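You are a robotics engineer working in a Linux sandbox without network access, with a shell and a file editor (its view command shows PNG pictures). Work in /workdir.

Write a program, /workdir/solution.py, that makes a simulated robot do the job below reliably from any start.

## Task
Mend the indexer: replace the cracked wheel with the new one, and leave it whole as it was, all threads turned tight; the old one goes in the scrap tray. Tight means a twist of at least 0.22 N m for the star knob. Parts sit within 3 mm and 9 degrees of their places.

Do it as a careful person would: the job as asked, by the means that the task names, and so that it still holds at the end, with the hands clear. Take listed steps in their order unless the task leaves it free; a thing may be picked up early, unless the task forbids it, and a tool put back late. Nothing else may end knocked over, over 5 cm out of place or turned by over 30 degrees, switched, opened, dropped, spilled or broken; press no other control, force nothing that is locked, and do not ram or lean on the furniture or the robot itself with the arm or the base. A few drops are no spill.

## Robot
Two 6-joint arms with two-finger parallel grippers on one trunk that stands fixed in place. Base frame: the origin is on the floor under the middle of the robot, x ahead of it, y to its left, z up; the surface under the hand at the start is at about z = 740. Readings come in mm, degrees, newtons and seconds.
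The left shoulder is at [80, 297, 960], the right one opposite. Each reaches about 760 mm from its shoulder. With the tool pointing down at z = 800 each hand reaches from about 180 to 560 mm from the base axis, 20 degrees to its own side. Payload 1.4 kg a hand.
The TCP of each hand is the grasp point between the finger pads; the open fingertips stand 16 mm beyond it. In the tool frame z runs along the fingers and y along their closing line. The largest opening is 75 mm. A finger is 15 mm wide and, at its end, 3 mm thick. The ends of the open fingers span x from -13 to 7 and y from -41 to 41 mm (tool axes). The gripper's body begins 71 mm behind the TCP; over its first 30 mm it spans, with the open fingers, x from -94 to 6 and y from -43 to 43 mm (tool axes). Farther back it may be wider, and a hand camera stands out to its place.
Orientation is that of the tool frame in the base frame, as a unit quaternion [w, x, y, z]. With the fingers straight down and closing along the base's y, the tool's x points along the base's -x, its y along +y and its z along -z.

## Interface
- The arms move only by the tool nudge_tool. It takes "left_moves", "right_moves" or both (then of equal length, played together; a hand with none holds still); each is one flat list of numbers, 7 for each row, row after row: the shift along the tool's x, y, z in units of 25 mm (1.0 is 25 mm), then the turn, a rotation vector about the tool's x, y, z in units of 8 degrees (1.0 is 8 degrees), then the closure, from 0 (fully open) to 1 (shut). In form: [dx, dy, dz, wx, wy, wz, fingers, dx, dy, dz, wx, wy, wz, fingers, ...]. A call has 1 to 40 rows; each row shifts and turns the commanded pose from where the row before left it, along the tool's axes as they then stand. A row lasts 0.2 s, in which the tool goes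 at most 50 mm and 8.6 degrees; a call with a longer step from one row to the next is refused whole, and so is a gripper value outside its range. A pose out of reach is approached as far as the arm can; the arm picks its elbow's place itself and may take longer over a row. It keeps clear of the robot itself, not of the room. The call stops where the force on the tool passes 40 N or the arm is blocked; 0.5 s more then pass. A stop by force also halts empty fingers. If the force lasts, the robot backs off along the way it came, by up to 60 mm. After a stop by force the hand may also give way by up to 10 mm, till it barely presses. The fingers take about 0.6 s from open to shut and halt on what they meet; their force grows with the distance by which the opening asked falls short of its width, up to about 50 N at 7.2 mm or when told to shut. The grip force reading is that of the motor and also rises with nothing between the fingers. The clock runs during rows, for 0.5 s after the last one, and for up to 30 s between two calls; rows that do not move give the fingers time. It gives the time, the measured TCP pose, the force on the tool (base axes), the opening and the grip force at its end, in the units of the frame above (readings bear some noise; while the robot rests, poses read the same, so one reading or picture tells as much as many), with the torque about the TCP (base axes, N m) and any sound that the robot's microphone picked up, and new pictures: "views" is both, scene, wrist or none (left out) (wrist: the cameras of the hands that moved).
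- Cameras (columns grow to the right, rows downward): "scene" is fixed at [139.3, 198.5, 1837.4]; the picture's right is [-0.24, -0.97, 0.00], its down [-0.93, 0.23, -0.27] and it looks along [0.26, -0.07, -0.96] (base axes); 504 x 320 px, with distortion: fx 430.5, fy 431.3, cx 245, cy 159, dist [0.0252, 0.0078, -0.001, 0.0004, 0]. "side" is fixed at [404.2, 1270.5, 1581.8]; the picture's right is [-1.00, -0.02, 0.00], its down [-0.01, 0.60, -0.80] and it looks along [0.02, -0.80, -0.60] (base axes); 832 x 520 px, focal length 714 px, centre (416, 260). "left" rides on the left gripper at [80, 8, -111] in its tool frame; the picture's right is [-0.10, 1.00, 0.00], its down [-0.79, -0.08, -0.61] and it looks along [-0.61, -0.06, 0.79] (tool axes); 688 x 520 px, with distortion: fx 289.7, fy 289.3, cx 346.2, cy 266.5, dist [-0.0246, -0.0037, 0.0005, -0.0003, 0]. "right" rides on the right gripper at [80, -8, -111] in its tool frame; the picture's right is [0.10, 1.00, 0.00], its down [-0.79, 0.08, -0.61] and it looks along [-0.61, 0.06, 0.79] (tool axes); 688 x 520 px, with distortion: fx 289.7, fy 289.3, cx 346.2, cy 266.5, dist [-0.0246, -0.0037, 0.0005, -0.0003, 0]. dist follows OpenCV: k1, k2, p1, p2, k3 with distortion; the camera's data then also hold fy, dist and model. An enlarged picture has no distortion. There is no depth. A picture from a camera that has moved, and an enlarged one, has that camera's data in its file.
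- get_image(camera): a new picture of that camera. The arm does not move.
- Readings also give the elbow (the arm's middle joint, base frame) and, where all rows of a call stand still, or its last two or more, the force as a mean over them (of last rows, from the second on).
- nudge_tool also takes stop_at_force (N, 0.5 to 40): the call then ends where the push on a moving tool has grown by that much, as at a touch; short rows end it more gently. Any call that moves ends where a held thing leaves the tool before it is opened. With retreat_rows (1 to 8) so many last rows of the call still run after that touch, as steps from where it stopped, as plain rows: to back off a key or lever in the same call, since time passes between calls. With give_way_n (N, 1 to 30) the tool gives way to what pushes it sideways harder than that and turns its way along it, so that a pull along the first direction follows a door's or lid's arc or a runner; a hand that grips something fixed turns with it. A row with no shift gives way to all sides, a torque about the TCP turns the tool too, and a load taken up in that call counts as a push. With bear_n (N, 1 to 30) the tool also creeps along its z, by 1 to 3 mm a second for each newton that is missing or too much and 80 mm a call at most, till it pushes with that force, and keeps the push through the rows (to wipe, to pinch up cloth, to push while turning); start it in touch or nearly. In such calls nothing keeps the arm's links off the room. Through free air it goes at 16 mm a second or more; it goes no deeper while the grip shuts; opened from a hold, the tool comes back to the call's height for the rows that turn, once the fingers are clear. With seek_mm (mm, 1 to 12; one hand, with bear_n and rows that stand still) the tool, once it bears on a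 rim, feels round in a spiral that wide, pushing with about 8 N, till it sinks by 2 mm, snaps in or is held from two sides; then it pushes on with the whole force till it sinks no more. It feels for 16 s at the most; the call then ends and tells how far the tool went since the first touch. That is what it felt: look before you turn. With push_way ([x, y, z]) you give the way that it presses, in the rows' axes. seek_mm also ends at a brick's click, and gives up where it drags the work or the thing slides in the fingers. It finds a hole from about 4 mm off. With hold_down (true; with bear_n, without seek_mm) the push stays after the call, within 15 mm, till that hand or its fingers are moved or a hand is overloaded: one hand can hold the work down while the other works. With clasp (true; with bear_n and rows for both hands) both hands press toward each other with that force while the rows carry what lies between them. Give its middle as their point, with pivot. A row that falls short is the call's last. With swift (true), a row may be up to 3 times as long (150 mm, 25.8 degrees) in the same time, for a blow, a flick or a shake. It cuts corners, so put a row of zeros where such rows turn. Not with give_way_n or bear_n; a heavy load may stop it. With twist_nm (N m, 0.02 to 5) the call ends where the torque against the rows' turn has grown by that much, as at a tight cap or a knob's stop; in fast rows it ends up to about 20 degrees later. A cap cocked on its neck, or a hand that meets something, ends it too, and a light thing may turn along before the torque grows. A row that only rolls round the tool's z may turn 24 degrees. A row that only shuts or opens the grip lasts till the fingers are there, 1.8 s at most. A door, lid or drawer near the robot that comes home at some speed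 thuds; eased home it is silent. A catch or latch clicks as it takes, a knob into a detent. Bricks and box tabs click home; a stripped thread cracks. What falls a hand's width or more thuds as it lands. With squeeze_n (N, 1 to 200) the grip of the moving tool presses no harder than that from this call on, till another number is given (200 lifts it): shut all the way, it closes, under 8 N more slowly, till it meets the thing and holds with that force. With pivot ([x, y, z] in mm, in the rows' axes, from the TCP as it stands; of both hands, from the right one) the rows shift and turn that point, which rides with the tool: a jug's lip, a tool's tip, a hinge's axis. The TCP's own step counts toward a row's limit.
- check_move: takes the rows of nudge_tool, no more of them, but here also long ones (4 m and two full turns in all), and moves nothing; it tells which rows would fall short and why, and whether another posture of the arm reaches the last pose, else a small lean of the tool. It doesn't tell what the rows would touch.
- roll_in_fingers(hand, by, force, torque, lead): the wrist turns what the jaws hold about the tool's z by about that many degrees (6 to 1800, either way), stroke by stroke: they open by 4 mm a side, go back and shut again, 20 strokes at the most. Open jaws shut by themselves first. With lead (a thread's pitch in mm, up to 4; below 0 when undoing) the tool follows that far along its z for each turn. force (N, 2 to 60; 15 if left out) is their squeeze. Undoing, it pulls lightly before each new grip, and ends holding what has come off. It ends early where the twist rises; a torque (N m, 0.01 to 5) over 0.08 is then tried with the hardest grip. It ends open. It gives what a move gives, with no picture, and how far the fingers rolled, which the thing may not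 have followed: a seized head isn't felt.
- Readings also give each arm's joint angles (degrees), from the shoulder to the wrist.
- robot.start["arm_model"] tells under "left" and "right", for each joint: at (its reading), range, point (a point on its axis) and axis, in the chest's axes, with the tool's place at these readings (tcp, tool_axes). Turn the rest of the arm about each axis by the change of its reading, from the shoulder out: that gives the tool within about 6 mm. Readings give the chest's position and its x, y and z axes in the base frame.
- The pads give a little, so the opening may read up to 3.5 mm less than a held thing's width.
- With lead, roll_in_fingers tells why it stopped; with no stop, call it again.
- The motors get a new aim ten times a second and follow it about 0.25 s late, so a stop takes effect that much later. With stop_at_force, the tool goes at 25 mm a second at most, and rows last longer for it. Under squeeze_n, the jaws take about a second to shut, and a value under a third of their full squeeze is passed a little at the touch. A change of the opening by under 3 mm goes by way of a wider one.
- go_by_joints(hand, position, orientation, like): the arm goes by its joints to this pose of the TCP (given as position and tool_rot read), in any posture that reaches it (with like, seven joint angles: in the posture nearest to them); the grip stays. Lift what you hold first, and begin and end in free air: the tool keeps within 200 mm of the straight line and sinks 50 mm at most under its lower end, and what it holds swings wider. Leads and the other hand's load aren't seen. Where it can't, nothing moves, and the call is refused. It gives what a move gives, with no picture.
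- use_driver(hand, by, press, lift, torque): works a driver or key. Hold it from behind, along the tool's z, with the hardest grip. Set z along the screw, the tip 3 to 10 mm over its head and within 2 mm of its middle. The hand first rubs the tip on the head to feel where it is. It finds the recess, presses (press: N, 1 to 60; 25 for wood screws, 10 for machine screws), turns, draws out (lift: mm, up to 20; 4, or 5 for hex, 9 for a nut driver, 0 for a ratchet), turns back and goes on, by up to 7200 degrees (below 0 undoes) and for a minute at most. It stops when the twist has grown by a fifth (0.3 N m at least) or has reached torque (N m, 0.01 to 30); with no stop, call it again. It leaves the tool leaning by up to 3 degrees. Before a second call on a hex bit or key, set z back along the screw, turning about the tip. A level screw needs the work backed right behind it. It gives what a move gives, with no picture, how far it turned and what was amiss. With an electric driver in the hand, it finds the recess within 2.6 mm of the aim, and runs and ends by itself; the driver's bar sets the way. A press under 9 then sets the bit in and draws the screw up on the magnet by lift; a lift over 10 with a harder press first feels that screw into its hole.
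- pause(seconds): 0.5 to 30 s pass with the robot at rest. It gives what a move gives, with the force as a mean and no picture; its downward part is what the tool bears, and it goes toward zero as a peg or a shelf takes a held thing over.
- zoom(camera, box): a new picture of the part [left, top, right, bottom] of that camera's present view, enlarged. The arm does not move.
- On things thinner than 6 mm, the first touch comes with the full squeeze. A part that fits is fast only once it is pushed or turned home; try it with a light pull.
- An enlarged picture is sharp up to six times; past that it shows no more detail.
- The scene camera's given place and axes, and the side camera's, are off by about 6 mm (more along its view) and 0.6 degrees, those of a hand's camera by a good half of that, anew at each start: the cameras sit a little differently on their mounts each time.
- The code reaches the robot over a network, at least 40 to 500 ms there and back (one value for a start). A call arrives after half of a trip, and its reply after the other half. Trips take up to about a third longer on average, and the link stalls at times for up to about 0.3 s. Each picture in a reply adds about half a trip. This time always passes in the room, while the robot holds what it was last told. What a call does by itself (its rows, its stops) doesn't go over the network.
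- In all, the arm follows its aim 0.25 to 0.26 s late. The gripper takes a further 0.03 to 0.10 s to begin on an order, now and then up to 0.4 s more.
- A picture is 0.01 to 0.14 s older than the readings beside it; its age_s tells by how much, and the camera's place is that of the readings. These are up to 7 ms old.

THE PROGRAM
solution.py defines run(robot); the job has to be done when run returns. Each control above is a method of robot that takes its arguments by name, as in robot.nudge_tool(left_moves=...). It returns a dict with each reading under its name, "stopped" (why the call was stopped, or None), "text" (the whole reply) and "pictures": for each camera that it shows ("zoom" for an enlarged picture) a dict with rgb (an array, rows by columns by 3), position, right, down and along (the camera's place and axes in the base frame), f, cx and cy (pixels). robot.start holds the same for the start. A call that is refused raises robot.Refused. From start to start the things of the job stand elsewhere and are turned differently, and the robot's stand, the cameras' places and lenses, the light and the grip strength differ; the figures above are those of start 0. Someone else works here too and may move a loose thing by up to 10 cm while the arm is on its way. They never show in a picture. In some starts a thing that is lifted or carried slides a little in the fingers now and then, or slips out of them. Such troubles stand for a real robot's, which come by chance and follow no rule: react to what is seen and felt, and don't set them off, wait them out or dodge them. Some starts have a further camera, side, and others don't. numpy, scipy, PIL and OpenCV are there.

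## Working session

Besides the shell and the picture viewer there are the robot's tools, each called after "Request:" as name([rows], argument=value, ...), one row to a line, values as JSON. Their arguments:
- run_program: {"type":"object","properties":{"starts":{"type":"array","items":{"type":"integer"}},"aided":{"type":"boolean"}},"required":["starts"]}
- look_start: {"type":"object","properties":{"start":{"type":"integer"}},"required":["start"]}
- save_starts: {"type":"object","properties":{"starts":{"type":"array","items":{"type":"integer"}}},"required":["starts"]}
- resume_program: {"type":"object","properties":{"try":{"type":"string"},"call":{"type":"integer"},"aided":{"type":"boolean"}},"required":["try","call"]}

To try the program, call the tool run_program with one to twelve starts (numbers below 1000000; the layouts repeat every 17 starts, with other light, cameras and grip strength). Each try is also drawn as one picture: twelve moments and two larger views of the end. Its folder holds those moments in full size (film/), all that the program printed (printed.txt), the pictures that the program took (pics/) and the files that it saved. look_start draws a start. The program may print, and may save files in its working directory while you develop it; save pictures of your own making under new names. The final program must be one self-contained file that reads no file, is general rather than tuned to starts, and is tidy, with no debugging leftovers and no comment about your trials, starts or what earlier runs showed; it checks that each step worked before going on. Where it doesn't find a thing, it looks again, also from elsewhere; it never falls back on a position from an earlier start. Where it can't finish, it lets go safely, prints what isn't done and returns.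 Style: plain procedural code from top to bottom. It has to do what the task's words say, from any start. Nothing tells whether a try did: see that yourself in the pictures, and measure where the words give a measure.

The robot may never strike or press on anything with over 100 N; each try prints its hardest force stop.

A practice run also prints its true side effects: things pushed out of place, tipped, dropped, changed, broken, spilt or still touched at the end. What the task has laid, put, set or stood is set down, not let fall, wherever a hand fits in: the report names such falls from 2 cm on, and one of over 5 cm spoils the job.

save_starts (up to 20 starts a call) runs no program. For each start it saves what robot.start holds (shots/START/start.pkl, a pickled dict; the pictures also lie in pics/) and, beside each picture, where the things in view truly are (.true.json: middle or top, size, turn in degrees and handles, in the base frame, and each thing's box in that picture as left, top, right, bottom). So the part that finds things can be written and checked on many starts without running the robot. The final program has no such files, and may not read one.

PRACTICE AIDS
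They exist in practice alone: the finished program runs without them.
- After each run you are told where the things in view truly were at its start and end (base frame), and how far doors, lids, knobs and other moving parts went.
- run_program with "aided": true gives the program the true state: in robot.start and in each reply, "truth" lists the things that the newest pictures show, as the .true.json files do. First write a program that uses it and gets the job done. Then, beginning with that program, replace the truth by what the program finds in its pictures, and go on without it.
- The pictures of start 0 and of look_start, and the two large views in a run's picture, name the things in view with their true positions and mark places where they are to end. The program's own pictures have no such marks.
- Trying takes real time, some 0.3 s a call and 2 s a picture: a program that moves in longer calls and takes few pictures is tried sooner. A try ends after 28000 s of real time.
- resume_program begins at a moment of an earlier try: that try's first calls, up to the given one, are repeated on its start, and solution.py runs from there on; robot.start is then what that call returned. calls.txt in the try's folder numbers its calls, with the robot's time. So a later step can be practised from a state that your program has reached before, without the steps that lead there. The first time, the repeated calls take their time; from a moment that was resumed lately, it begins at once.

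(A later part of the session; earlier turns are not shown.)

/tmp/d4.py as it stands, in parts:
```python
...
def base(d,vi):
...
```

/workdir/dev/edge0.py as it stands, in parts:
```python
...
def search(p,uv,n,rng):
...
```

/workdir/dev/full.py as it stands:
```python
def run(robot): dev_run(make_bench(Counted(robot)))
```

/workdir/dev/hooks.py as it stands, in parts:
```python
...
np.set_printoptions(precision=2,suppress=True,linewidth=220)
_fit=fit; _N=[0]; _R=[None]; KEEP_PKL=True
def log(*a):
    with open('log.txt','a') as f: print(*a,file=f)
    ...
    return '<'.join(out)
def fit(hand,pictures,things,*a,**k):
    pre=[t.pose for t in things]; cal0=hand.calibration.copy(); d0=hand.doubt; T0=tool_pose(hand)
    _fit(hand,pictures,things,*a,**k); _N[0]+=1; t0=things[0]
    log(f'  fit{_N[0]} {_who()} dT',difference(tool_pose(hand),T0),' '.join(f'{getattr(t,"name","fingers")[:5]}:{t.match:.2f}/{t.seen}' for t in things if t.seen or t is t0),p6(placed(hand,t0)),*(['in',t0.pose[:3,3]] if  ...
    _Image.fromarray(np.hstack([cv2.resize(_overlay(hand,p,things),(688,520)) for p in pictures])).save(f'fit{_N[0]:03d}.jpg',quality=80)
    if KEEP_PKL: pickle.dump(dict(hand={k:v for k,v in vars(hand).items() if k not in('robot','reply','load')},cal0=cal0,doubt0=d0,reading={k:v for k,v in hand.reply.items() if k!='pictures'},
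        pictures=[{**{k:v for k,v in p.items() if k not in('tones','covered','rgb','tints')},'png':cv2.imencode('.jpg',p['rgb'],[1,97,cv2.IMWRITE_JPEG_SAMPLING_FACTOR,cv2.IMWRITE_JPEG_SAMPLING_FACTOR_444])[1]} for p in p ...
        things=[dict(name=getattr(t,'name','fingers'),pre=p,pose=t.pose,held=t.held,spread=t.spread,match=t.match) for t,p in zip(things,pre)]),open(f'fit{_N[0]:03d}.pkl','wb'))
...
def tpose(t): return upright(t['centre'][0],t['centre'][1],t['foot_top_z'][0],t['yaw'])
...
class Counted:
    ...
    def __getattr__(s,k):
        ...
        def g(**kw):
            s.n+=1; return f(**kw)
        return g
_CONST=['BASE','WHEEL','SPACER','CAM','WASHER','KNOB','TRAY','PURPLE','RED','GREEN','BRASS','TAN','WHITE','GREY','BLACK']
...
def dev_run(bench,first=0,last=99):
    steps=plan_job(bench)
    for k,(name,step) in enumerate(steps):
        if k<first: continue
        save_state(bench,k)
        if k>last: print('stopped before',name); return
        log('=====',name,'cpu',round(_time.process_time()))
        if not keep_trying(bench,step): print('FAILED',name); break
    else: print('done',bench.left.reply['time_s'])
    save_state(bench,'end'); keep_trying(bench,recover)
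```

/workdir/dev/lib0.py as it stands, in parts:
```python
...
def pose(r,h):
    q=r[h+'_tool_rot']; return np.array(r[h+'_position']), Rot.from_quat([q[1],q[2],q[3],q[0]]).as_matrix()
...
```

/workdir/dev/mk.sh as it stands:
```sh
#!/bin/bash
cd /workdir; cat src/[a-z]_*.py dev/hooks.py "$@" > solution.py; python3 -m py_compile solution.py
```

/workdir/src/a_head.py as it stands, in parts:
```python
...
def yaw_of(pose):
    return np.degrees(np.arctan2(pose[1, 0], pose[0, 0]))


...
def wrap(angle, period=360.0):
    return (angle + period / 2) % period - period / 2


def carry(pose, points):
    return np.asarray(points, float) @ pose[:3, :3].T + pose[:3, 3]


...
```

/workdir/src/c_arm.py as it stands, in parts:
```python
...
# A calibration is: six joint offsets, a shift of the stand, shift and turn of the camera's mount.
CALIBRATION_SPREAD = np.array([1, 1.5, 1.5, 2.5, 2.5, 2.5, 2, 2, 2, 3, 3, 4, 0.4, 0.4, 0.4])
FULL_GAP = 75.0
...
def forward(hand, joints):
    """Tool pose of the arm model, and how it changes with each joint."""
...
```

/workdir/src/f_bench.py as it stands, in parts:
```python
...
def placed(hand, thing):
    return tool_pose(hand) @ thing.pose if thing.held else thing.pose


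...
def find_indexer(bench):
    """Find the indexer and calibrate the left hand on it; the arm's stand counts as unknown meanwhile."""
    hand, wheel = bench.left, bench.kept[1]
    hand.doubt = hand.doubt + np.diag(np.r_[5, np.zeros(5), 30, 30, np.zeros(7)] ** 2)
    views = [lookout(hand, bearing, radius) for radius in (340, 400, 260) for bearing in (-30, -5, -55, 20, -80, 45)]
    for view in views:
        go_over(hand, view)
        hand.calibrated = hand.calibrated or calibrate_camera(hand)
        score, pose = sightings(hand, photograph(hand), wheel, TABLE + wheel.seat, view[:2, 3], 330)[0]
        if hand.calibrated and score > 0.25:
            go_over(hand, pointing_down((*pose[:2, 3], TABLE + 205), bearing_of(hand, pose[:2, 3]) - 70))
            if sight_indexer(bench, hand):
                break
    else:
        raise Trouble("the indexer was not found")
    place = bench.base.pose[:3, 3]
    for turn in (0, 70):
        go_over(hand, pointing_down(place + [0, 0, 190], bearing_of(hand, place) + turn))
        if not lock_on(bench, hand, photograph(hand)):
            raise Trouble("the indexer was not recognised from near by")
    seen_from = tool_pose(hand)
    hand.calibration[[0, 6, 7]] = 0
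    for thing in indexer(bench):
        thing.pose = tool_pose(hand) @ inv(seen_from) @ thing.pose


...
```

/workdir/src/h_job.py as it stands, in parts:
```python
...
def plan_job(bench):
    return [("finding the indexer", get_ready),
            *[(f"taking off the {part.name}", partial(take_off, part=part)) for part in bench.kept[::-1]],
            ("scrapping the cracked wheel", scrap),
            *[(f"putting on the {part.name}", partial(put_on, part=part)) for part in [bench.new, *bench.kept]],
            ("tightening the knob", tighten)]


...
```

```bash
cd /workdir && python3 - <<'E'
p='/workdir/src/c_arm.py'; s=open(p).read()
s=s.replace("np.array([1, 1.5, 1.5, 2.5, 2.5, 2.5, 2, 2, 2, 3, 3, 4, 0.4, 0.4, 0.4])","np.array([5, 1, 1, 3, 3, 3, 30, 30, 3, 3, 3, 4, 0.4, 0.4, 0.4])")
open(p,'w').write(s)
p='/workdir/src/f_bench.py'; s=open(p).read()
s=s.replace('''    """Find the indexer and calibrate the left hand on it; the arm's stand counts as unknown meanwhile."""
''','''    """Find the indexer, calibrate the left hand on it, and place it by the arm's readings near its start."""
''')
s=s.replace('''    hand.doubt = hand.doubt + np.diag(np.r_[5, np.zeros(5), 30, 30, np.zeros(7)] ** 2)
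''','')
s=s.replace('''    hand.calibration[[0, 6, 7]] = 0
''','''    hand.calibration[0] = 0
    hand.calibration[6:8] = (hand.home - forward(hand, hand.zero + hand.calibration[:6])[0])[:2, 3]
''')
open(p,'w').write(s)
p='/workdir/dev/hooks.py'; s=open(p).read()
s=s.replace('''            s.n+=1; return f(**kw)
''','''            s.n+=1; r=f(**kw)
            if r.get('truth') and r.get('pictures'): _TR.update({t['name']:(s.n,t) for t in r['truth'] if 'centre' in t})
            return r
''')
s=s.replace("_fit=fit;","_TR={}; _B=[None]; _fit=fit;")
s=s.replace('''*(['in',t0.pose[:3,3]] if t0.held else []))''','''*(['in',t0.pose[:3,3]] if t0.held else []),_err(hand,t0))''')
s=s.replace('''def fit(hand,pictures''','''def _err(hand,t):
    n={'washer':'clamp washer','spacer':'wheel spacer','indexer':'indexer base'}.get(getattr(t,'name',0),getattr(t,'name',0))
    if n not in _TR or 'indexer base' not in _TR or _TR[n][0]<hand.robot.n-2 or _B[0].base.pose is None: return ''
    T=_TR[n][1]; P=placed(hand,t)
    if n!='indexer base': P=tpose(_TR['indexer base'][1])@inv(_B[0].base.pose)@P
    return f"ERR {(carry(P,[0,0,t.shape.height/2])-T['centre']).round(1)} {wrap(yaw_of(P)-T['yaw'],t.shape.period) if t.shape.period else 0:.1f} true tilt {T['tilt']}"
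def fit(hand,pictures''')
s=s.replace("    steps=plan_job(bench)\n","    steps=plan_job(bench); _B[0]=bench\n")
open(p,'w').write(s)
E
dev/mk.sh dev/full.py
```

```text
(no output)
```

Request:
run_program(starts=[0,13], aided=true)

```text
start 0: the program ran to its end; ended at 1682 s after 1000 calls; force stops 0; side effects: none; picture: runs/013_start0/film.png
truly, at the start (base frame, mm): indexer base middle [424.0, 162.0, 806.0], turned -104.0 degrees; new wheel middle [401.0, 530.0, 753.0], turned -135.0 degrees; pocket wheel middle [424.0, 162.0, 830.0], turned -104.0 degrees; timing cam middle [424.0, 162.0, 845.0], turned -104.0 degrees; clamp washer middle [424.0, 162.0, 854.0], turned -104.0 degrees; star knob middle [424.0, 162.0, 867.0], turned -104.0 degrees; cracked wheel middle [424.0, 162.0, 799.0], turned -104.0 degrees; scrap tray top [449.0, -80.0, 744.0], turned -88.0 degrees; scrap tray middle [449.0, -80.0, 754.0], turned -88.0 degrees; spares tray middle [426.0, 502.0, 745.0], turned -100.0 degrees
truly, at the end (base frame, mm): indexer base middle [424.0, 162.0, 806.0], turned -104.0 degrees; new wheel middle [401.0, 530.0, 753.0], turned -135.0 degrees; wheel spacer middle [522.0, 291.0, 746.0], turned 180.0 degrees; pocket wheel middle [298.0, 381.0, 749.0], turned -90.0 degrees; timing cam middle [310.0, 285.0, 745.0], turned -75.0 degrees; clamp washer middle [381.0, 342.0, 744.0], turned -105.0 degrees; star knob middle [462.0, 329.0, 750.0], turned 180.0 degrees; cracked wheel middle [273.0, 0.0, 749.0], turned -150.0 degrees; scrap tray top [449.0, -80.0, 744.0], turned -88.0 degrees; scrap tray middle [449.0, -80.0, 754.0], turned -88.0 degrees
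Trouble: the scrap tray was not found
Trouble: the scrap tray was not found
Trouble: the scrap tray was not found
Trouble: the scrap tray was not found
Trouble: the scrap tray does not stay in one place
Trouble: the scrap tray was not found
FAILED scrapping the cracked wheel

start 13: the program ran to its end; ended at 779 s after 398 calls; force stops 0; side effects: none; picture: runs/013_start13/film.png
truly, at the start (base frame, mm): indexer base middle [358.0, 26.0, 806.0], turned -141.0 degrees; new wheel middle [351.0, 265.0, 753.0], turned 15.0 degrees; pocket wheel middle [358.0, 26.0, 830.0], turned -141.0 degrees; timing cam middle [358.0, 26.0, 845.0], turned -141.0 degrees; clamp washer middle [358.0, 26.0, 854.0], turned -141.0 degrees; star knob middle [358.0, 26.0, 867.0], turned -141.0 degrees; cracked wheel middle [358.0, 26.0, 799.0], turned -141.0 degrees; scrap tray top [406.0, -250.0, 744.0], turned -79.0 degrees; scrap tray middle [406.0, -250.0, 754.0], turned -79.0 degrees; spares tray middle [384.0, 263.0, 745.0], turned -78.0 degrees; indexer leaflet middle [664.0, -6.0, 873.0], turned -88.0 degrees
truly, at the end (base frame, mm): indexer base middle [358.0, 26.0, 806.0], turned -141.0 degrees; new wheel middle [351.0, 265.0, 753.0], turned 15.0 degrees; wheel spacer middle [181.0, 139.0, 746.0], turned -102.0 degrees; pocket wheel middle [298.0, 431.0, 749.0], turned -136.0 degrees; timing cam middle [266.0, 144.0, 745.0], turned -76.0 degrees; clamp washer middle [216.0, -71.0, 744.0], turned 175.0 degrees; star knob middle [468.0, 144.0, 750.0], turned 164.0 degrees; cracked wheel middle [358.0, 26.0, 799.0], turned -141.0 degrees; scrap tray top [406.0, -250.0, 744.0], turned -79.0 degrees; scrap tray middle [406.0, -250.0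, 754.0], turned -79.0 degrees; spares tray middle [384.0, 263.0, 745.0], turned -78.0 degrees; indexer leaflet middle [664.0, -6.0, 873.0], turned -88.0 degrees
Trouble: the cracked wheel does not stay in one place
Trouble: the cracked wheel does not stay in one place
Trouble: the cracked wheel does not stay in one place
Trouble: the cracked wheel does not stay in one place
Trouble: the cracked wheel does not stay in one place
Trouble: the cracked wheel does not stay in one place
FAILED scrapping the cracked wheel
```

```bash
cd /workdir; grep -n "STATE\|=====\|TROUBLE" runs/013_start0/log.txt | head -30; sed -n 1,60p runs/013_start0/log.txt | cut -c1-250
```

```text
1:STATE 0 call 0
2:===== finding the indexer cpu 1
33:STATE 1 call 21
34:===== taking off the star knob cpu 19
148:STATE 2 call 162
149:===== taking off the washer cpu 57
175:STATE 3 call 193
176:===== taking off the timing cam cpu 62
199:STATE 4 call 221
200:===== taking off the pocket wheel cpu 66
222:STATE 5 call 248
223:===== taking off the spacer cpu 70
246:STATE 6 call 276
247:===== scrapping the cracked wheel cpu 74
368:TROUBLE the scrap tray was not found
505:TROUBLE the scrap tray was not found
638:TROUBLE the scrap tray was not found
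765:TROUBLE the scrap tray was not found
804:TROUBLE the scrap tray does not stay in one place
931:TROUBLE the scrap tray was not found
932:STATE end call 987
STATE 0 call 0
===== finding the indexer cpu 1
c1 t=1.4 r move<rise<go_over<stand_by [ 398.8 -297.3  913.2] yaw 1 lean 0.9 F [-0.7, 0.0, -3.3] Tz 0.01 gap 74.9 
c2 t=3.6 r travel<go_over<stand_by<get_ready [ 315.  -393.8  967.9] yaw -20 lean 0.2 F [5.1, -1.4, 0.9] Tz 0.04 gap 74.9 
c3 t=5.7 l travel<go_over<find_indexer<get_ready [353.1 130.  964.2] yaw -30 lean 0.3 F [-5.6, 3.4, -1.7] Tz 0.0 gap 75.0 
  fit1 calibrate_camera<find_indexer<get_ready dT [0. 0. 0. 0. 0. 0.] finge:1.00/72 [353.1  130.   964.2  149.98 179.74] in [0. 0. 0.] 
  sightings pocket wheel 821.0 0.71@[426. 150.] 0.20@[374. 159.] 0.14@[571.  81.]
c6 t=11.8 l travel<go_over<find_indexer<get_ready [428.6 148.3 944.8] yaw -92 lean 0.2 F [-6.4, 3.3, -2.2] Tz 0.04 gap 75.0 
  sightings pocket wheel 821.0 0.67@[426. 152.] 0.17@[437. 204.] 0.12@[411. 100.]
  fit2 lock_on<sight_indexer<find_indexer<get_ready dT [ 3.48 -5.74 -0.02  2.56  1.54  1.45] index:0.92/137 [ 425.51  152.3   740.   -102.      0.  ] ERR [ 1.5 -9.7  0.5] 2.0 true tilt 0
  fit3 lock_on<sight_indexer<find_indexer<get_ready dT [ 0.07  0.07 -0.04 -0.01  0.02 -0.01] index:0.91/135 crack:0.79/57 pocke:0.89/135 timin:0.88/42 washe:0.75/6 star :0.91/99 [ 425.51  152.3   740.   -102.      0.  ] ERR [ 1.5 -9.7  0.5] 2.0 true 
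c8 t=18.0 l travel<go_over<find_indexer<get_ready [424.2 153.3 929.6] yaw -22 lean 0.5 F [-3.4, 0.5, -0.1] Tz -0.04 gap 75.0 
  fit4 lock_on<find_indexer<get_ready dT [-1.35  1.18 -0.04  0.09  0.2   0.04] index:0.88/120 [ 425.51  152.3   740.   -102.      0.  ] ERR [ 1.5 -9.7  0.5] 2.0 true tilt 0
  fit5 lock_on<find_indexer<get_ready dT [ 0.02 -0.29  0.06  0.05  0.05  0.  ] index:0.88/120 crack:0.75/60 pocke:0.88/125 timin:0.86/44 washe:0.89/8 star :0.96/110 [ 425.51  152.3   740.   -102.      0.  ] ERR [ 1.5 -9.7  0.5] 2.0 true tilt 0
c10 t=24.5 l travel<go_over<find_indexer<get_ready [425.5 153.7 928.6] yaw 48 lean 0.3 F [5.6, -1.7, 1.4] Tz -0.05 gap 75.0 
  fit6 lock_on<find_indexer<get_ready dT [ 0.28 -1.09 -0.62 -0.18 -0.03  0.03] index:0.89/127 [ 425.51  152.3   740.   -102.      0.  ] ERR [ 1.5 -9.7  0.5] 2.0 true tilt 0
  fit7 lock_on<find_indexer<get_ready dT [-0.1   0.05 -0.08 -0.01 -0.02  0.07] index:0.88/126 crack:0.76/47 pocke:0.91/116 timin:0.85/35 washe:0.83/5 star :0.95/108 [ 425.51  152.3   740.   -102.      0.  ] ERR [ 1.5 -9.7  0.5] 2.0 true tilt 0
c12 t=31.7 l travel<go_over<survey<get_ready [215.9  30.3 966.2] yaw -60 lean 0.2 F [2.8, -4.5, 1.6] Tz 0.03 gap 75.0 
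  sightings new wheel 740.0 0.37@[392. 232.] 0.35@[370. 104.] 0.31@[590.  57.]
  sightings scrap tray 740.0 0.88@[443. -81.] 0.18@[454.  39.] 0.12@[ 405. -196.]
c14 t=35.9 l travel<go_over<survey<get_ready [322.  136.8 966.1] yaw -32 lean 0.3 F [3.0, -2.8, 1.7] Tz 0.03 gap 75.0 
  sightings new wheel 740.0 0.49@[703. 291.] 0.40@[616.  12.] 0.33@[422. 239.]
  sightings scrap tray 740.0 1.00@[445. -73.] 0.15@[566. -78.] 0.07@[391.  47.]
c16 t=40.1 l travel<go_over<survey<get_ready [369.7 278.2 963.4] yaw -4 lean 0.1 F [-3.4, 1.1, -1.4] Tz 0.05 gap 75.0 
  sightings new wheel 740.0 0.89@[401. 534.] 0.35@[685. 125.] 0.33@[692. 284.]
  sightings scrap tray 740.0 1.32@[449. -68.] 0.07@[329. -63.] 0.06@[433. 167.]
c18 t=44.6 l travel<go_over<survey<get_ready [341.6 425.9 964.5] yaw 24 lean 0.2 F [-0.5, -1.3, -0.6] Tz 0.02 gap 75.0 
  sightings new wheel 740.0 0.99@[399. 533.] 0.34@[718. 122.] 0.32@[714. 266.]
  sightings scrap tray 740.0 0.07@[421. 189.] 0.05@[678. 194.] 0.04@[411. 495.]
c20 t=49.2 l travel<go_over<survey<get_ready [251.2 540.7 965.9] yaw 52 lean 0.2 F [-1.0, -1.2, -1.4] Tz -0.06 gap 75.0 
  sightings new wheel 740.0 0.85@[399. 534.] 0.16@[436. 572.] 0.12@[366. 494.]
  sightings scrap tray 740.0 0.05@[692. 353.] 0.05@[402. 511.] 0.04@[ 91. 713.]
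STATE 1 call 21
===== taking off the star knob cpu 19
c22 t=58.4 l travel<go_over<grip_knob<unscrew [425.7 164.  913.8] yaw -102 lean 0.7 F [-4.8, 2.7, -0.5] Tz 0.02 gap 75.0 
c23 t=59.5 l set_gap<grip_knob<unscrew<take_off [427.4 162.9 914. ] yaw -102 lean 0.8 F [-2.5, 0.8, 0.0] Tz 0.02 gap 55.9 
  fit8 look<grip_knob<unscrew<take_off dT [-0.08  0.95  1.81  0.38 -0.17  0.05] star :0.92/202 index:0.62/98 crack:0.37/40 pocke:0.28/67 timin:0.54/58 washe:0.58/29 [ 424.18  160.3   859.45 -103.62    0.87] ERR [-0.7 -1.6  1.9] -0.2 true tilt 0
c27 t=64.0 l move<grip_knob<unscrew<take_off [426.1 161.6 877.5] yaw -103 lean 0.4 F [0.2, 0.5, 1.1] Tz -0.04 gap 55.9 
c28 t=65.2 l move<swing<grip_knob<unscrew [424.  161.8 874.5] yaw -104 lean 0.4 F [5.3, -1.2, 0.4] Tz 0.05 gap 55.9 
  fit9 look<grip_knob<unscrew<take_off dT [-0.69 -0.31 -1.52 -0.08  0.17 -0.08] star :0.88/194 index:0.68/96 crack:0.75/81 pocke:0.82/154 timin:0.92/98 washe:0.85/34 [ 424.91  161.49  858.26 -103.61    0.38] ERR [ 0.1 -0.4  0.8] -0.2 true tilt 0
c31 t=68.6 l move<settle<grip_knob<unscrew [423.3 162.2 874.6] yaw -104 lean 0.5 F [2.5, -0.3, -1.8] Tz -0.05 gap 55.9 
c32 t=69.8 l move<settle<grip_knob<unscrew [426.5 161.6 878.5] yaw -104 lean 0.2 F [-0.2, 0.5, -2.6] Tz 0.0 gap 55.9 
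c33 t=71.7 l set_gap<grasp<grip_knob<unscrew [426.1 162.2 879.1] yaw -103 lean 0.1 F [-1.0, -0.1, 0.6] Tz -0.01 gap 39.6 
c34 t=75.4 l move<swing<unscrew<take_off [424.6 162.9 878.7] yaw 90 lean 1.0 F [4.3, -0.7, 0.0] Tz -0.04 gap 39.7 
c35 t=76.4 l let_go<unscrew<take_off [424.8 163.9 878.3] yaw 91 lean 1.0 F [2.8, -0.4, 0.5] Tz 0.1 gap 39.7 
c36 t=77.5 l set_gap<let_go<unscrew<take_off [424.5 163.7 878.2] yaw 90 lean 1.0 F [1.7, -0.5, -0.1] Tz -0.01 gap 55.7 
c37 t=80.8 l move<swing<grip_knob<unscrew [421.9 162.4 876.9] yaw -88 lean 0.1 F [4.5, -2.1, 0.6] Tz 0.08 gap 55.7 
  fit10 look<grip_knob<unscrew<take_off dT [ 0.4   0.59 -0.74 -0.02 -0.06 -0.56] star :0.91/198 index:0.86/145 crack:0.78/79 pocke:0.88/171 timin:0.92/94 washe:0.89/34 [424.79 161.42 858.15  84.44   0.19] ERR [-0.  -0.4 -0.3] -0.2 true tilt 0
c40 t=84.0 l move<swing<grip_knob<unscrew [424.9 160.7 876.3] yaw -96 lean 0.3 F [5.7, -3.0, -0.7] Tz 0.01 gap 55.7 
  fit11 look<grip_knob<unscrew<take_off dT [-0.77 -0.27 -0.1  -0.06  0.1  -0.  ] star :0.92/201 index:0.86/130 crack:0.80/82 pocke:0.89/167 timin:0.93/99 washe:0.86/31 [424.8  161.36 858.07  84.16   0.33] ERR [ 0.  -0.5 -0.4] -0.5 true tilt 0
c43 t=88.4 l set_gap<grasp<grip_knob<unscrew [424.6 160.5 876.6] yaw -97 lean 0.2 F [6.1, -2.3, 0.6] Tz 0.07 gap 39.7 
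c44 t=92.2 l move<swing<unscrew<take_off [423.8 163.8 877.1] yaw 90 lean 0.3 F [2.9, -0.3, -0.4] Tz -0.07 gap 39.7 
c45 t=93.3 l let_go<unscrew<take_off [424.  165.4 876.2] yaw 90 lean 0.4 F [-1.6, 1.3, 0.2] Tz 0.1 gap 39.7 
c46 t=94.5 l set_gap<let_go<unscrew<take_off [422.9 165.6 876.8] yaw 90 lean 0.4 F [-1.2, 0.2, -1.0] Tz 0.06 gap 56.0 
c47 t=97.7 l move<swing<grip_knob<unscrew [424.4 163.1 876.9] yaw -88 lean 0.2 F [5.8, -2.0, 0.5] Tz 0.04 gap 56.0 
  fit12 look<grip_knob<unscrew<take_off dT [ 1.26 -0.09  0.62 -0.2  -0.28 -0.34] star :0.90/196 index:0.81/134 crack:0.78/82 pocke:0.84/163 timin:0.94/94 washe:0.79/33 [424.86 161.48 858.86 -96.45   0.14] ERR [ 0.1 -0.4 -0.6] -0.1 true tilt 0
c50 t=101.3 l move<swing<grip_knob<unscrew [425.8 161.6 879.3] yaw -97 lean 0.3 F [5.7, -1.5, -1.4] Tz 0.06 gap 56.0 
  fit13 look<grip_knob<unscrew<take_off dT [-1.19 -0.14 -0.65  0.04  0.21  0.02] star :0.89/196 index:0.60/88 crack:0.80/82 pocke:0.90/173 timin:0.98/106 washe:0.89/34 [424.74 161.49 858.74 -97.21   0.28] ERR [-0.1 -0.4 -0.8] -0.8 true tilt 0
c53 t=105.5 l set_gap<grasp<grip_knob<unscrew [425.2 161.5 877.8] yaw -97 lean 0.2 F [5.5, -1.8, 0.6] Tz 0.03 gap 39.8 
c54 t=109.2 l move<swing<unscrew<take_off [423.3 162.9 878.1] yaw 89 lean 0.5 F [3.1, -0.6, 0.0] Tz -0.06 gap 39.8 
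```

```bash
cd /workdir && cat > dev/lg.py <<'E'
import sys,re
# lg.py run from to [filter]
f=sys.argv[1]; a=int(sys.argv[2]); b=int(sys.argv[3]); pat=sys.argv[4] if len(sys.argv)>4 else ''
for i,l in enumerate(open(f'/workdir/runs/{f}/log.txt'),1):
    if a<=i<=b and re.search(pat,l):
        l=re.sub(r' +',' ',l.rstrip()); l=re.sub(r'\[ ','[',l)
        l=re.sub(r'(\w+<\w+)(<\w+)+',r'\1',l); l=re.sub(r'dT \[(\S+) (\S+) (\S+) [^\]]*\]',r'dT \1 \2 \3',l)
        l=re.sub(r'(\d\.\d)\d',r'\1',l) if False else l
        l=re.sub(r' (crack|pocke|timin|washe|space|new w):\S+(?=.*:)','',l) if False else l
        print(i,l.replace(' true tilt',' tt')[:230])
E
python3 dev/lg.py 013_start0 118 200
```

```text
118 c125 t=223.6 l let_go<unscrew [422.9 164. 880.5] yaw 90 lean 0.5 F [0.7, -0.1, -0.4] Tz 0.1 gap 39.8
119 c126 t=224.7 l set_gap<let_go [422.7 164.5 880.6] yaw 90 lean 0.6 F [0.2, 0.1, -1.2] Tz 0.05 gap 55.7
120 c127 t=227.9 l move<swing [423.7 160.3 880.8] yaw -89 lean 0.2 F [6.2, -2.4, 0.7] Tz 0.05 gap 55.7
121  fit29 look<grip_knob dT 0.86 0.07 0.84 star :0.88/195 index:0.83/132 crack:0.75/79 pocke:0.80/155 timin:0.88/93 washe:0.70/39 [424.74 161.65 863.94 -105.95 0.11] ERR [-0.1 -0.2 -0.6] 0.4 tt 0
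122 c130 t=231.2 l move<swing [424.2 160. 882. ] yaw -106 lean 0.3 F [6.0, -2.2, -0.4] Tz 0.04 gap 55.7
123  fit30 look<grip_knob dT 0.15 -0.02 -0.16 star :0.85/186 index:0.82/120 crack:0.77/80 pocke:0.80/161 timin:0.92/96 washe:0.71/40 [424.78 161.63 863.88 -106.81 0.14] ERR [-0. -0.2 -0.6] -0.4 tt 0
124 c133 t=235.3 l set_gap<grasp [425. 159.6 881.8] yaw -107 lean 0.2 F [6.5, -3.2, 1.0] Tz 0.04 gap 39.7
125 c134 t=239.0 l move<swing [423.6 165.3 882.5] yaw 89 lean 0.8 F [2.8, 0.9, -0.2] Tz -0.04 gap 39.7
126 c135 t=240.4 l move<unscrew [422.9 167.4 882.8] yaw 89 lean 1.1 F [-4.6, -1.2, -8.3] Tz 0.1 gap 39.7
127 c136 t=241.4 l let_go<unscrew [423.8 167.6 882.3] yaw 89 lean 1.0 F [-1.1, -0.7, 0.6] Tz 0.06 gap 39.7
128 c137 t=242.5 l set_gap<let_go [422.6 167.8 881.8] yaw 88 lean 1.0 F [-2.5, 0.3, -1.9] Tz 0.02 gap 55.8
129 c138 t=245.7 l move<swing [426.5 162.5 884.4] yaw -91 lean 0.1 F [5.7, -2.0, -0.3] Tz 0.04 gap 55.8
130  fit31 look<grip_knob dT -0.03 -0.02 0.24 star :0.92/200 index:0.81/133 crack:0.77/83 pocke:0.84/162 timin:0.91/96 washe:0.83/48 [424.86 161.73 864.62 78.21 0.15] ERR [0.1 -0.1 0.1] -0.4 tt 0
131 c141 t=249.1 l move<swing [425.4 163.4 884.2] yaw -102 lean 0.0 F [5.4, -2.7, -0.1] Tz 0.04 gap 55.8
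132  fit32 look<grip_knob dT -0.31 -0.08 -0.22 star :0.90/196 index:0.80/103 crack:0.80/84 pocke:0.89/168 timin:0.90/101 washe:0.82/46 [424.73 161.65 864.41 77.92 0.16] ERR [-0.1 -0.2 -0.1] -0.7 tt 0
133 c144 t=253.2 l set_gap<grasp [425.3 162.9 883.4] yaw -102 lean 0.2 F [2.5, -0.8, 0.0] Tz 0.07 gap 39.6
134 c145 t=256.9 l move<swing [423.7 161.4 884.5] yaw 90 lean 0.2 F [6.1, -0.7, 0.3] Tz -0.03 gap 39.5
135 c146 t=258.3 l move<unscrew [424.4 161.5 892.1] yaw 90 lean 0.1 F [0.0, 1.0, -4.3] Tz 0.02 gap 39.5
136 c147 t=259.9 l move<rise [426.5 161.1 914.1] yaw 90 lean 0.2 F [-0.4, -0.7, -3.2] Tz 0.03 gap 39.5
137  fit33 look<check_load dT 0.41 0.17 0.23 star :0.91/162 index:0.77/126 crack:0.78/80 pocke:0.81/157 timin:0.92/94 washe:0.90/94 [428.13 161.01 895.08 -89.43 0.12] in [-1.6 -0.05 19.24] ERR [0.4 0.2 -0.4] -0.1 tt 0
138 c150 t=266.7 l travel<go_over [460.3 336.2 915.1] yaw 0 lean 0.2 F [-8.1, -0.6, -3.3] Tz 0.08 gap 39.5
139 c152 t=270.2 l move<set_down [459. 329.8 782.6] yaw -0 lean 0.0 F [-0.3, 0.8, 1.9] Tz -0.06 gap 39.5
140  fit34 look<set_down dT -0.01 0.01 -0.03 star :0.91/165 [460.64 329.85 762.95 179.45 0.51] in [-1.68 0.03 19.63] ERR [-0.3 0.6 -1.6] -1.2 tt 0
141 c155 t=273.0 l move<set_down [459.3 332.1 761.8] yaw -0 lean 0.4 F [0.1, -0.5, 2.2] Tz 0.02 gap 39.5
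142 c156 t=274.2 l move<set_down [457.7 332.3 758. ] yaw 0 lean 0.1 F [-1.6, 0.4, 1.7] Tz -0.01 gap 39.5
143 c157 t=275.6 l move<set_down [458.7 332.5 757.3] yaw 0 lean 0.2 F [-0.2, -0.7, 4.4] Tz 0.0 gap 39.5
144 c158 t=276.6 l let_go<set_down [458.4 331.7 758.2] yaw -0 lean 0.2 F [-5.0, -0.8, 1.0] Tz -0.01 gap 39.5
145 c159 t=277.8 l set_gap<let_go [459.3 331.8 758.8] yaw -0 lean 0.2 F [-4.1, -0.2, 0.3] Tz 0.01 gap 55.6
146 c160 t=279.5 l move<set_down [458.3 331.9 790.2] yaw -0 lean 0.1 F [0.2, -0.3, -2.4] Tz 0.0 gap 55.6
147  fit35 look<set_down dT -0.11 -0. 0.02 star :0.92/201 [461.2 331.99 739.93 179.81 0.01] ERR [0.3 2.8 -0.6] -0.8 tt 0
148 STATE 2 call 162
149 ===== taking off the washer cpu 57
150 c163 t=283.1 l move<rise [458.7 330.9 914.6] yaw -0 lean 0.1 F [-0.9, -0.2, -2.5] Tz 0.01 gap 55.6
151 c164 t=285.4 l travel<go_over [420.9 160.2 915.1] yaw 1 lean 0.2 F [7.4, -1.5, 1.0] Tz -0.05 gap 55.6
152 c165 t=286.6 l set_gap<pick [420.8 160.3 915.6] yaw 1 lean 0.5 F [6.8, -1.7, 1.5] Tz -0.08 gap 49.7
153 c166 t=287.8 l move<pick [424.6 162.8 905.6] yaw 2 lean 0.1 F [-2.4, 0.8, 0.7] Tz -0.01 gap 49.7
154  fit36 look<pick dT -0.31 0.8 0.7 washe:0.94/128 index:0.86/144 crack:0.80/83 pocke:0.87/226 timin:0.95/124 [424.76 161.82 850.21 -103.38 0.09] ERR [-0. 0. 0.2] 0.0 tt 0
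155 c169 t=291.5 l move<pick [425.9 160.5 886.3] yaw 2 lean 0.3 F [1.4, -0.9, 1.7] Tz 0.05 gap 49.7
156 c170 t=293.3 l move<pick [425.4 160.8 870.8] yaw 2 lean 0.1 F [-0.4, -0.4, 2.0] Tz 0.01 gap 49.7
157  fit37 look<pick dT 0.02 -0.11 0.48 washe:0.94/128 index:0.94/148 crack:0.87/86 pocke:0.88/188 timin:0.96/120 [424.72 161.8 850.01 -103.38 0.06] ERR [-0.1 -0. 0. ] 0.0 tt 0
158 c173 t=296.2 l move<settle [426.1 161.4 865.3] yaw 2 lean 0.1 F [-0.7, -0.8, 1.2] Tz 0.01 gap 49.7
159 c174 t=297.3 l move<settle [426.4 161.8 865.7] yaw 2 lean 0.2 F [5.9, -2.9, 1.0] Tz 0.01 gap 49.7
160 c175 t=298.5 l move<settle [425.7 161.5 865. ] yaw 2 lean 0.1 F [2.7, -1.3, 2.2] Tz 0.05 gap 49.7
161 c176 t=300.7 l set_gap<grasp [425.2 161.4 865.8] yaw 2 lean 0.2 F [4.7, -0.7, 2.4] Tz 0.0 gap 30.4
162 c177 t=302.9 l move<rise [422.4 163.2 906.9] yaw 2 lean 0.8 F [-0.1, -0.6, -2.4] Tz 0.02 gap 30.4
163 c178 t=304.1 l move<rise [422.2 163.4 913. ] yaw 2 lean 0.8 F [-0.2, -1.0, -3.8] Tz 0.02 gap 30.4
164  fit38 look<check_load dT -0.04 -0.23 -1.52 washe:0.95/103 index:0.82/154 crack:0.78/81 pocke:0.85/181 timin:0.97/147 [421.47 163.08 896.27 -103.26 0.71] in [0.43 -0.08 15.23] ERR [-0.2 -0.7 0.3] 0.0 tt 1
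165 c181 t=308.4 l travel<go_over [381.6 341.1 915.7] yaw 0 lean 0.3 F [5.7, 0.0, 0.4] Tz 0.05 gap 30.4
166 c183 t=312.1 l move<set_down [378.2 340.1 774. ] yaw -0 lean 0.4 F [-0.2, -0.1, 2.4] Tz 0.04 gap 30.4
167  fit39 look<set_down dT 0. -0. 0. washe:0.93/100 [377.66 340.04 758.76 -105.09 0.54] in [0.47 -0.05 15.24] ERR [-2.1 -1.3 -1.2] 0.0 tt 0
168 c186 t=314.7 l move<set_down [379.7 341.3 757.4] yaw 0 lean 0.2 F [0.1, 0.4, 1.1] Tz 0.01 gap 30.4
169 c187 t=316.1 l move<set_down [379.1 339.3 753.9] yaw -0 lean 0.2 F [-4.7, -0.8, 1.8] Tz 0.02 gap 30.4
170 c188 t=317.5 l move<set_down [379.1 341.1 753.4] yaw 0 lean 0.1 F [-2.0, 0.3, 5.3] Tz -0.01 gap 30.4
171 c189 t=318.4 l let_go<set_down [379. 341.2 754.3] yaw 0 lean 0.1 F [-1.8, -0.9, 0.1] Tz 0.0 gap 30.4
172 c190 t=319.6 l set_gap<let_go [378.9 341.3 754.4] yaw 0 lean 0.1 F [-1.0, -0.7, -0.8] Tz 0.0 gap 50.1
173 c191 t=321.4 l move<set_down [382.2 341.3 793. ] yaw 0 lean 0.5 F [-0.3, -0.6, -3.5] Tz 0.01 gap 50.1
174  fit40 look<set_down dT 0.09 -0. 0.07 washe:0.93/132 [378.62 341.05 739.87 -104.86 0.01] ERR [-1.2 -0.3 -0.1] 0.0 tt 0
175 STATE 3 call 193
176 ===== taking off the timing cam cpu 62
177 c194 t=324.8 l move<rise [382.2 341.1 914.5] yaw 0 lean 0.7 F [0.0, -0.3, -2.2] Tz 0.01 gap 50.1
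178 c195 t=327.4 l travel<go_over [425.4 163.4 914.3] yaw -13 lean 0.2 F [-6.7, 3.3, -1.4] Tz -0.01 gap 50.1
179 c196 t=329.1 l set_gap<pick [425.4 164. 914.6] yaw -13 lean 0.3 F [1.0, 0.1, -0.2] Tz 0.03 gap 65.9
180 c197 t=330.4 l move<pick [422.6 159.7 896.2] yaw -14 lean 0.4 F [0.3, 0.5, 2.1] Tz 0.0 gap 65.9
181  fit41 look<pick dT 0.15 -0.67 0.84 timin:0.80/159 index:0.77/150 crack:0.78/96 pocke:0.81/238 [424.67 161.87 839.12 -102.99 0.19] ERR [-0.1 0. -0.9] -0.6 tt 0
182 c200 t=333.8 l move<pick [424.4 162.5 873.6] yaw -13 lean 0.2 F [1.0, 0.6, 2.4] Tz -0.03 gap 65.9
183 c201 t=335.3 l move<pick [425.6 160.8 858.5] yaw -13 lean 0.1 F [0.3, 0.7, 1.7] Tz -0.02 gap 65.9
184  fit42 look<pick dT 0.15 0.21 0.29 timin:0.99/194 index:0.89/157 crack:0.84/96 pocke:0.87/223 [424.63 161.87 839.56 -103.11 0.14] ERR [-0.1 0. -0.4] -0.7 tt 0
185 c204 t=338.1 l move<settle [425.7 161.7 854.7] yaw -13 lean 0.1 F [2.8, -0.9, 1.8] Tz 0.0 gap 65.9
186 c205 t=339.7 l set_gap<grasp [425.1 162.4 853. ] yaw -13 lean 0.0 F [2.3, -1.8, 0.6] Tz 0.01 gap 47.5
187 c206 t=342.3 l move<rise [426.1 161.8 911.6] yaw -13 lean 0.5 F [-0.4, -0.1, -3.0] Tz -0.02 gap 47.5
188  fit43 look<check_load dT -0.48 -0.53 -1.24 timin:0.99/168 index:0.88/171 crack:0.78/83 pocke:0.90/252 [426.1 161.07 896.97 -103.04 0.09] in [-0.68 -0.07 13.37] ERR [0.3 -0.8 -1. ] -0.7 tt 1
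189 c209 t=346.6 l travel<go_over [307.1 285.1 912.6] yaw 15 lean 0.1 F [4.4, -0.7, 0.4] Tz -0.02 gap 47.5
190 c211 t=350.2 l move<set_down [304. 283.6 771.8] yaw 15 lean 1.3 F [0.3, 1.2, 2.5] Tz 0.01 gap 47.5
191  fit44 look<set_down dT 0. 0. -0.01 timin:0.96/164 [304.38 283.76 758.21 -75.31 1.05] in [-0.72 -0.05 13.53] ERR [-2. -0.8 -2.8] 0.1 tt 1
192 c214 t=352.9 l move<set_down [307.4 284.7 756.1] yaw 15 lean 0.6 F [-0.8, -1.0, 2.3] Tz 0.0 gap 47.5
193 c215 t=354.3 l move<set_down [307.4 284.2 753.1] yaw 15 lean 0.5 F [0.0, -0.9, 6.8] Tz -0.04 gap 47.5
194 c216 t=355.7 l move<set_down [307.4 284.6 752.8] yaw 15 lean 0.5 F [0.7, -0.1, 8.9] Tz -0.04 gap 47.5
195 c217 t=356.7 l let_go<set_down [307.7 284.2 753.9] yaw 15 lean 0.4 F [-0.7, 0.3, 1.9] Tz -0.05 gap 47.5
196 c218 t=357.8 l set_gap<let_go [309.4 281.4 754.6] yaw 15 lean 1.0 F [0.8, -1.4, 0.9] Tz -0.07 gap 66.1
197 c219 t=359.6 l move<set_down [311.2 281.2 791.1] yaw 15 lean 1.1 F [-0.5, -0.5, -3.7] Tz 0.02 gap 66.8
198  fit45 look<set_down dT 0.04 -0.06 0.33 timin:0.99/199 [308.64 284.49 738.94 -74.96 0.02] ERR [-0.8 0.9 -1.1] -0.6 tt 0
199 STATE 4 call 221
200 ===== taking off the pocket wheel cpu 66
```

```bash
cd /workdir && python3 dev/lg.py 013_start0 247 290; grep -n "=====" runs/013_start13/log.txt
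```

```text
247 ===== scrapping the cracked wheel cpu 74
248 c277 t=448.6 r travel<go_over [309.2 -392.4 965.4] yaw -21 lean 0.3 F [3.0, -1.4, 2.1] Tz -0.02 gap 74.9
249 c278 t=455.8 l move<rise [516.3 289.8 914.4] yaw 0 lean 1.7 F [-2.0, -0.7, 0.1] Tz 0.03 gap 46.8
250 c279 t=458.2 l travel<go_over [423.3 159.3 918.6] yaw -13 lean 0.4 F [6.7, -1.9, 0.2] Tz -0.03 gap 46.8
251 c280 t=459.1 l set_gap<pick [423.7 159.3 917.1] yaw -13 lean 0.8 F [7.1, -2.9, 1.0] Tz 0.01 gap 52.1
252 c281 t=460.9 l move<pick [426.9 163.7 849.9] yaw -14 lean 0.3 F [0.0, 0.1, 2.7] Tz 0.0 gap 52.1
253  fit56 look<pick dT -0.12 0.32 1.14 crack:0.94/347 index:0.90/283 [424.41 161.87 790.17 -103.4 0.06] ERR [-0.4 0. 0.7] -0.0 tt 0
254 c284 t=463.6 l move<pick [423.1 162.9 832.9] yaw -13 lean 0.3 F [0.1, -1.1, 1.8] Tz -0.03 gap 52.1
255 c285 t=465.3 l move<pick [424.6 162.5 817.5] yaw -13 lean 0.3 F [-0.3, -0.1, 2.5] Tz 0.04 gap 52.1
256  fit57 look<pick dT 0.36 0.5 -0. crack:0.97/309 index:0.91/240 [424.36 161.81 790.16 -103.41 0.17] ERR [-0.4 -0. 0.7] -0.0 tt 0
257 c288 t=467.6 l move<settle [422.4 162.8 813. ] yaw -14 lean 0.4 F [2.4, -0.8, 4.5] Tz 0.0 gap 52.1
258 c289 t=468.7 l move<settle [426.6 161.8 813.2] yaw -13 lean 0.6 F [-5.2, 2.1, 0.7] Tz 0.07 gap 52.1
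259 c290 t=469.9 l move<settle [426.2 162.2 813.2] yaw -13 lean 0.5 F [-0.6, -0.8, 1.5] Tz 0.0 gap 52.1
260 c291 t=471.1 l move<settle [425.5 162.1 813.3] yaw -13 lean 0.3 F [-2.5, 0.7, 1.6] Tz 0.02 gap 52.1
261 c292 t=472.6 l set_gap<grasp [424. 162.3 813.2] yaw -13 lean 0.1 F [-1.3, 1.0, 3.0] Tz 0.01 gap 33.1
262 c293 t=476.0 l move<rise [424.8 163.1 914.2] yaw -13 lean 0.2 F [1.0, 0.4, -3.9] Tz 0.03 gap 33.1
263  fit58 look<check_load dT -0.67 -0.27 -1.1 crack:0.96/322 index:0.92/237 [423.96 162.75 890.04 -103.01 0.4 ] in [0.03 -0.08 23.04] ERR [0.3 -0. 0.5] -0.6 tt 0
264 c296 t=483.3 l travel<go_over [425.1 -46.4 913.9] yaw -150 lean 0.2 F [-2.9, 2.5, -0.3] Tz 0.01 gap 33.1
265  fit59 look<lay_in_tray dT -0.12 0.19 -0.22 scrap:0.28/81 [449.56 -69.1 739.98 0.67 0.03] ERR [-2.7 10.8 -0. ] -2.0 tt 0
266  fit60 look<lay_in_tray dT 0.01 0.12 0.08 scrap:0.34/100 [453.46 -77.93 739.7 0.45 0.01] ERR [1.1 2. -0.3] -2.2 tt 0
267  sightings scrap tray 742.0 0.72@[469. -84.] 0.07@[475. -204.] 0.06@[453. 36.]
268  fit61 look<sight dT 0.13 -0.04 0.04 scrap:0.27/78 [468.07 -83.26 741.78 84.59 0.01] ERR [15.6 -3.5 1.8] -8.0 tt 0
269  fit62 look<sight dT 0.15 0.05 0.23 scrap:0.30/88 [459.92 -83.21 740.46 89.82 0.02] ERR [7.5 -3.4 0.5] -2.8 tt 0
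270  fit63 look<sight dT 0.26 0.03 0.07 scrap:0.25/70 [467.08 -84.36 738.71 84.81 3.5 ] ERR [15.4 -4.3 -1.3] -7.8 tt 0
271  fit64 look<sight dT 0.16 0.07 0.1 scrap:0.35/104 [459.81 -83.92 735.44 89.32 5.24] ERR [8.1 -3.1 -4.6] -3.3 tt 0
272 c304 t=493.1 l travel<go_over [372.6 0.7 937.2] yaw -45 lean 0.7 F [3.5, -5.2, 0.2] Tz -0.03 gap 33.1
273  sightings scrap tray 742.0 0.30@[450. -75.] 0.16@[570. -86.] 0.13@[466. -196.]
274 c306 t=497.9 l travel<go_over [399.4 -24.8 941.8] yaw 31 lean 1.4 F [6.3, -4.6, 0.1] Tz -0.03 gap 33.1
275  sightings scrap tray 742.0 0.85@[455. -84.] 0.19@[334. -90.] 0.08@[493. -199.]
276  fit65 look<sight dT -0. -0.06 1.04 scrap:0.37/131 [454.87 -85.11 740.63 0.15 0.02] ERR [2.4 -5.2 0.6] -2.5 tt 0
277  fit66 look<sight dT 0.02 0.12 0.13 scrap:0.35/125 [454.13 -83.03 741.53 0.27 0.04] ERR [1.7 -3.2 1.5] -2.4 tt 0
278  fit67 look<sight dT -0.13 0.02 0.11 scrap:0.35/124 [455.25 -84.76 738.88 0.34 1.06] ERR [2.5 -4.9 -1.1] -2.3 tt 0
279  fit68 look<sight dT -0.17 -0.04 0.06 scrap:0.39/137 [453.5 -84.4 740.17 0.71 1.48] ERR [0.8 -4.8 0.2] -1.9 tt 0
280 c312 t=508.2 l travel<go_over [397.3 -21.7 936.9] yaw -118 lean 0.3 F [-4.9, 6.9, -2.6] Tz 0.02 gap 33.1
281  sightings scrap tray 742.0 0.90@[447. -81.] 0.14@[442. 39.] 0.10@[452. -201.]
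282  fit69 look<sight dT 0.02 0.07 0.18 scrap:0.34/116 [447.38 -81.97 741.97 5.52 0.01] ERR [-5.1 -2. 2. ] 2.9 tt 0
283  fit70 look<sight dT 0.15 -0.09 -0.24 scrap:0.39/131 [452.63 -82.55 742.62 4.91 0.04] ERR [0.2 -2.7 2.6] 2.3 tt 0
284  fit71 look<sight dT 0.14 -0.12 -0.09 scrap:0.35/120 [446.43 -80.74 744.42 5.84 1.38] ERR [-6.1 -1.1 4.4] 3.2 tt 0
285  fit72 look<sight dT 0.07 -0.06 -0.02 scrap:0.37/124 [452.85 -82.22 742.8 4.98 0.47] ERR [0.3 -2.4 2.8] 2.4 tt 0
286 c318 t=514.9 l travel<go_over [143.7 -7.8 967.2] yaw -75 lean 0.7 F [1.2, -4.6, 0.6] Tz -0.04 gap 33.1
287  sightings scrap tray 742.0 1.42@[445. -84.] 0.13@[325. -78.] 0.06@[150. -67.]
288  fit73 look<sight dT -0.46 0.37 -0.41 scrap:0.32/133 [444.88 -83.41 741.79 0.77 0.05] ERR [-7.6 -3.4 1.8] -1.9 tt 0
289  fit74 look<sight dT -0.28 0.05 0.24 scrap:0.35/143 [445.84 -84.12 741.69 0.46 0.06] ERR [-6.6 -4.2 1.7] -2.2 tt 0
290  fit75 look<sight dT -0.86 0.68 -0.06 scrap:0.37/153 [447.17 -84.81 739.63 1.23 1.52] ERR [-5.5 -4.5 -0.4] -1.4 tt 0
2:===== finding the indexer cpu 1
33:===== taking off the star knob cpu 19
137:===== taking off the washer cpu 50
161:===== taking off the timing cam cpu 56
184:===== taking off the pocket wheel cpu 61
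207:===== taking off the spacer cpu 66
237:===== scrapping the cracked wheel cpu 71
```

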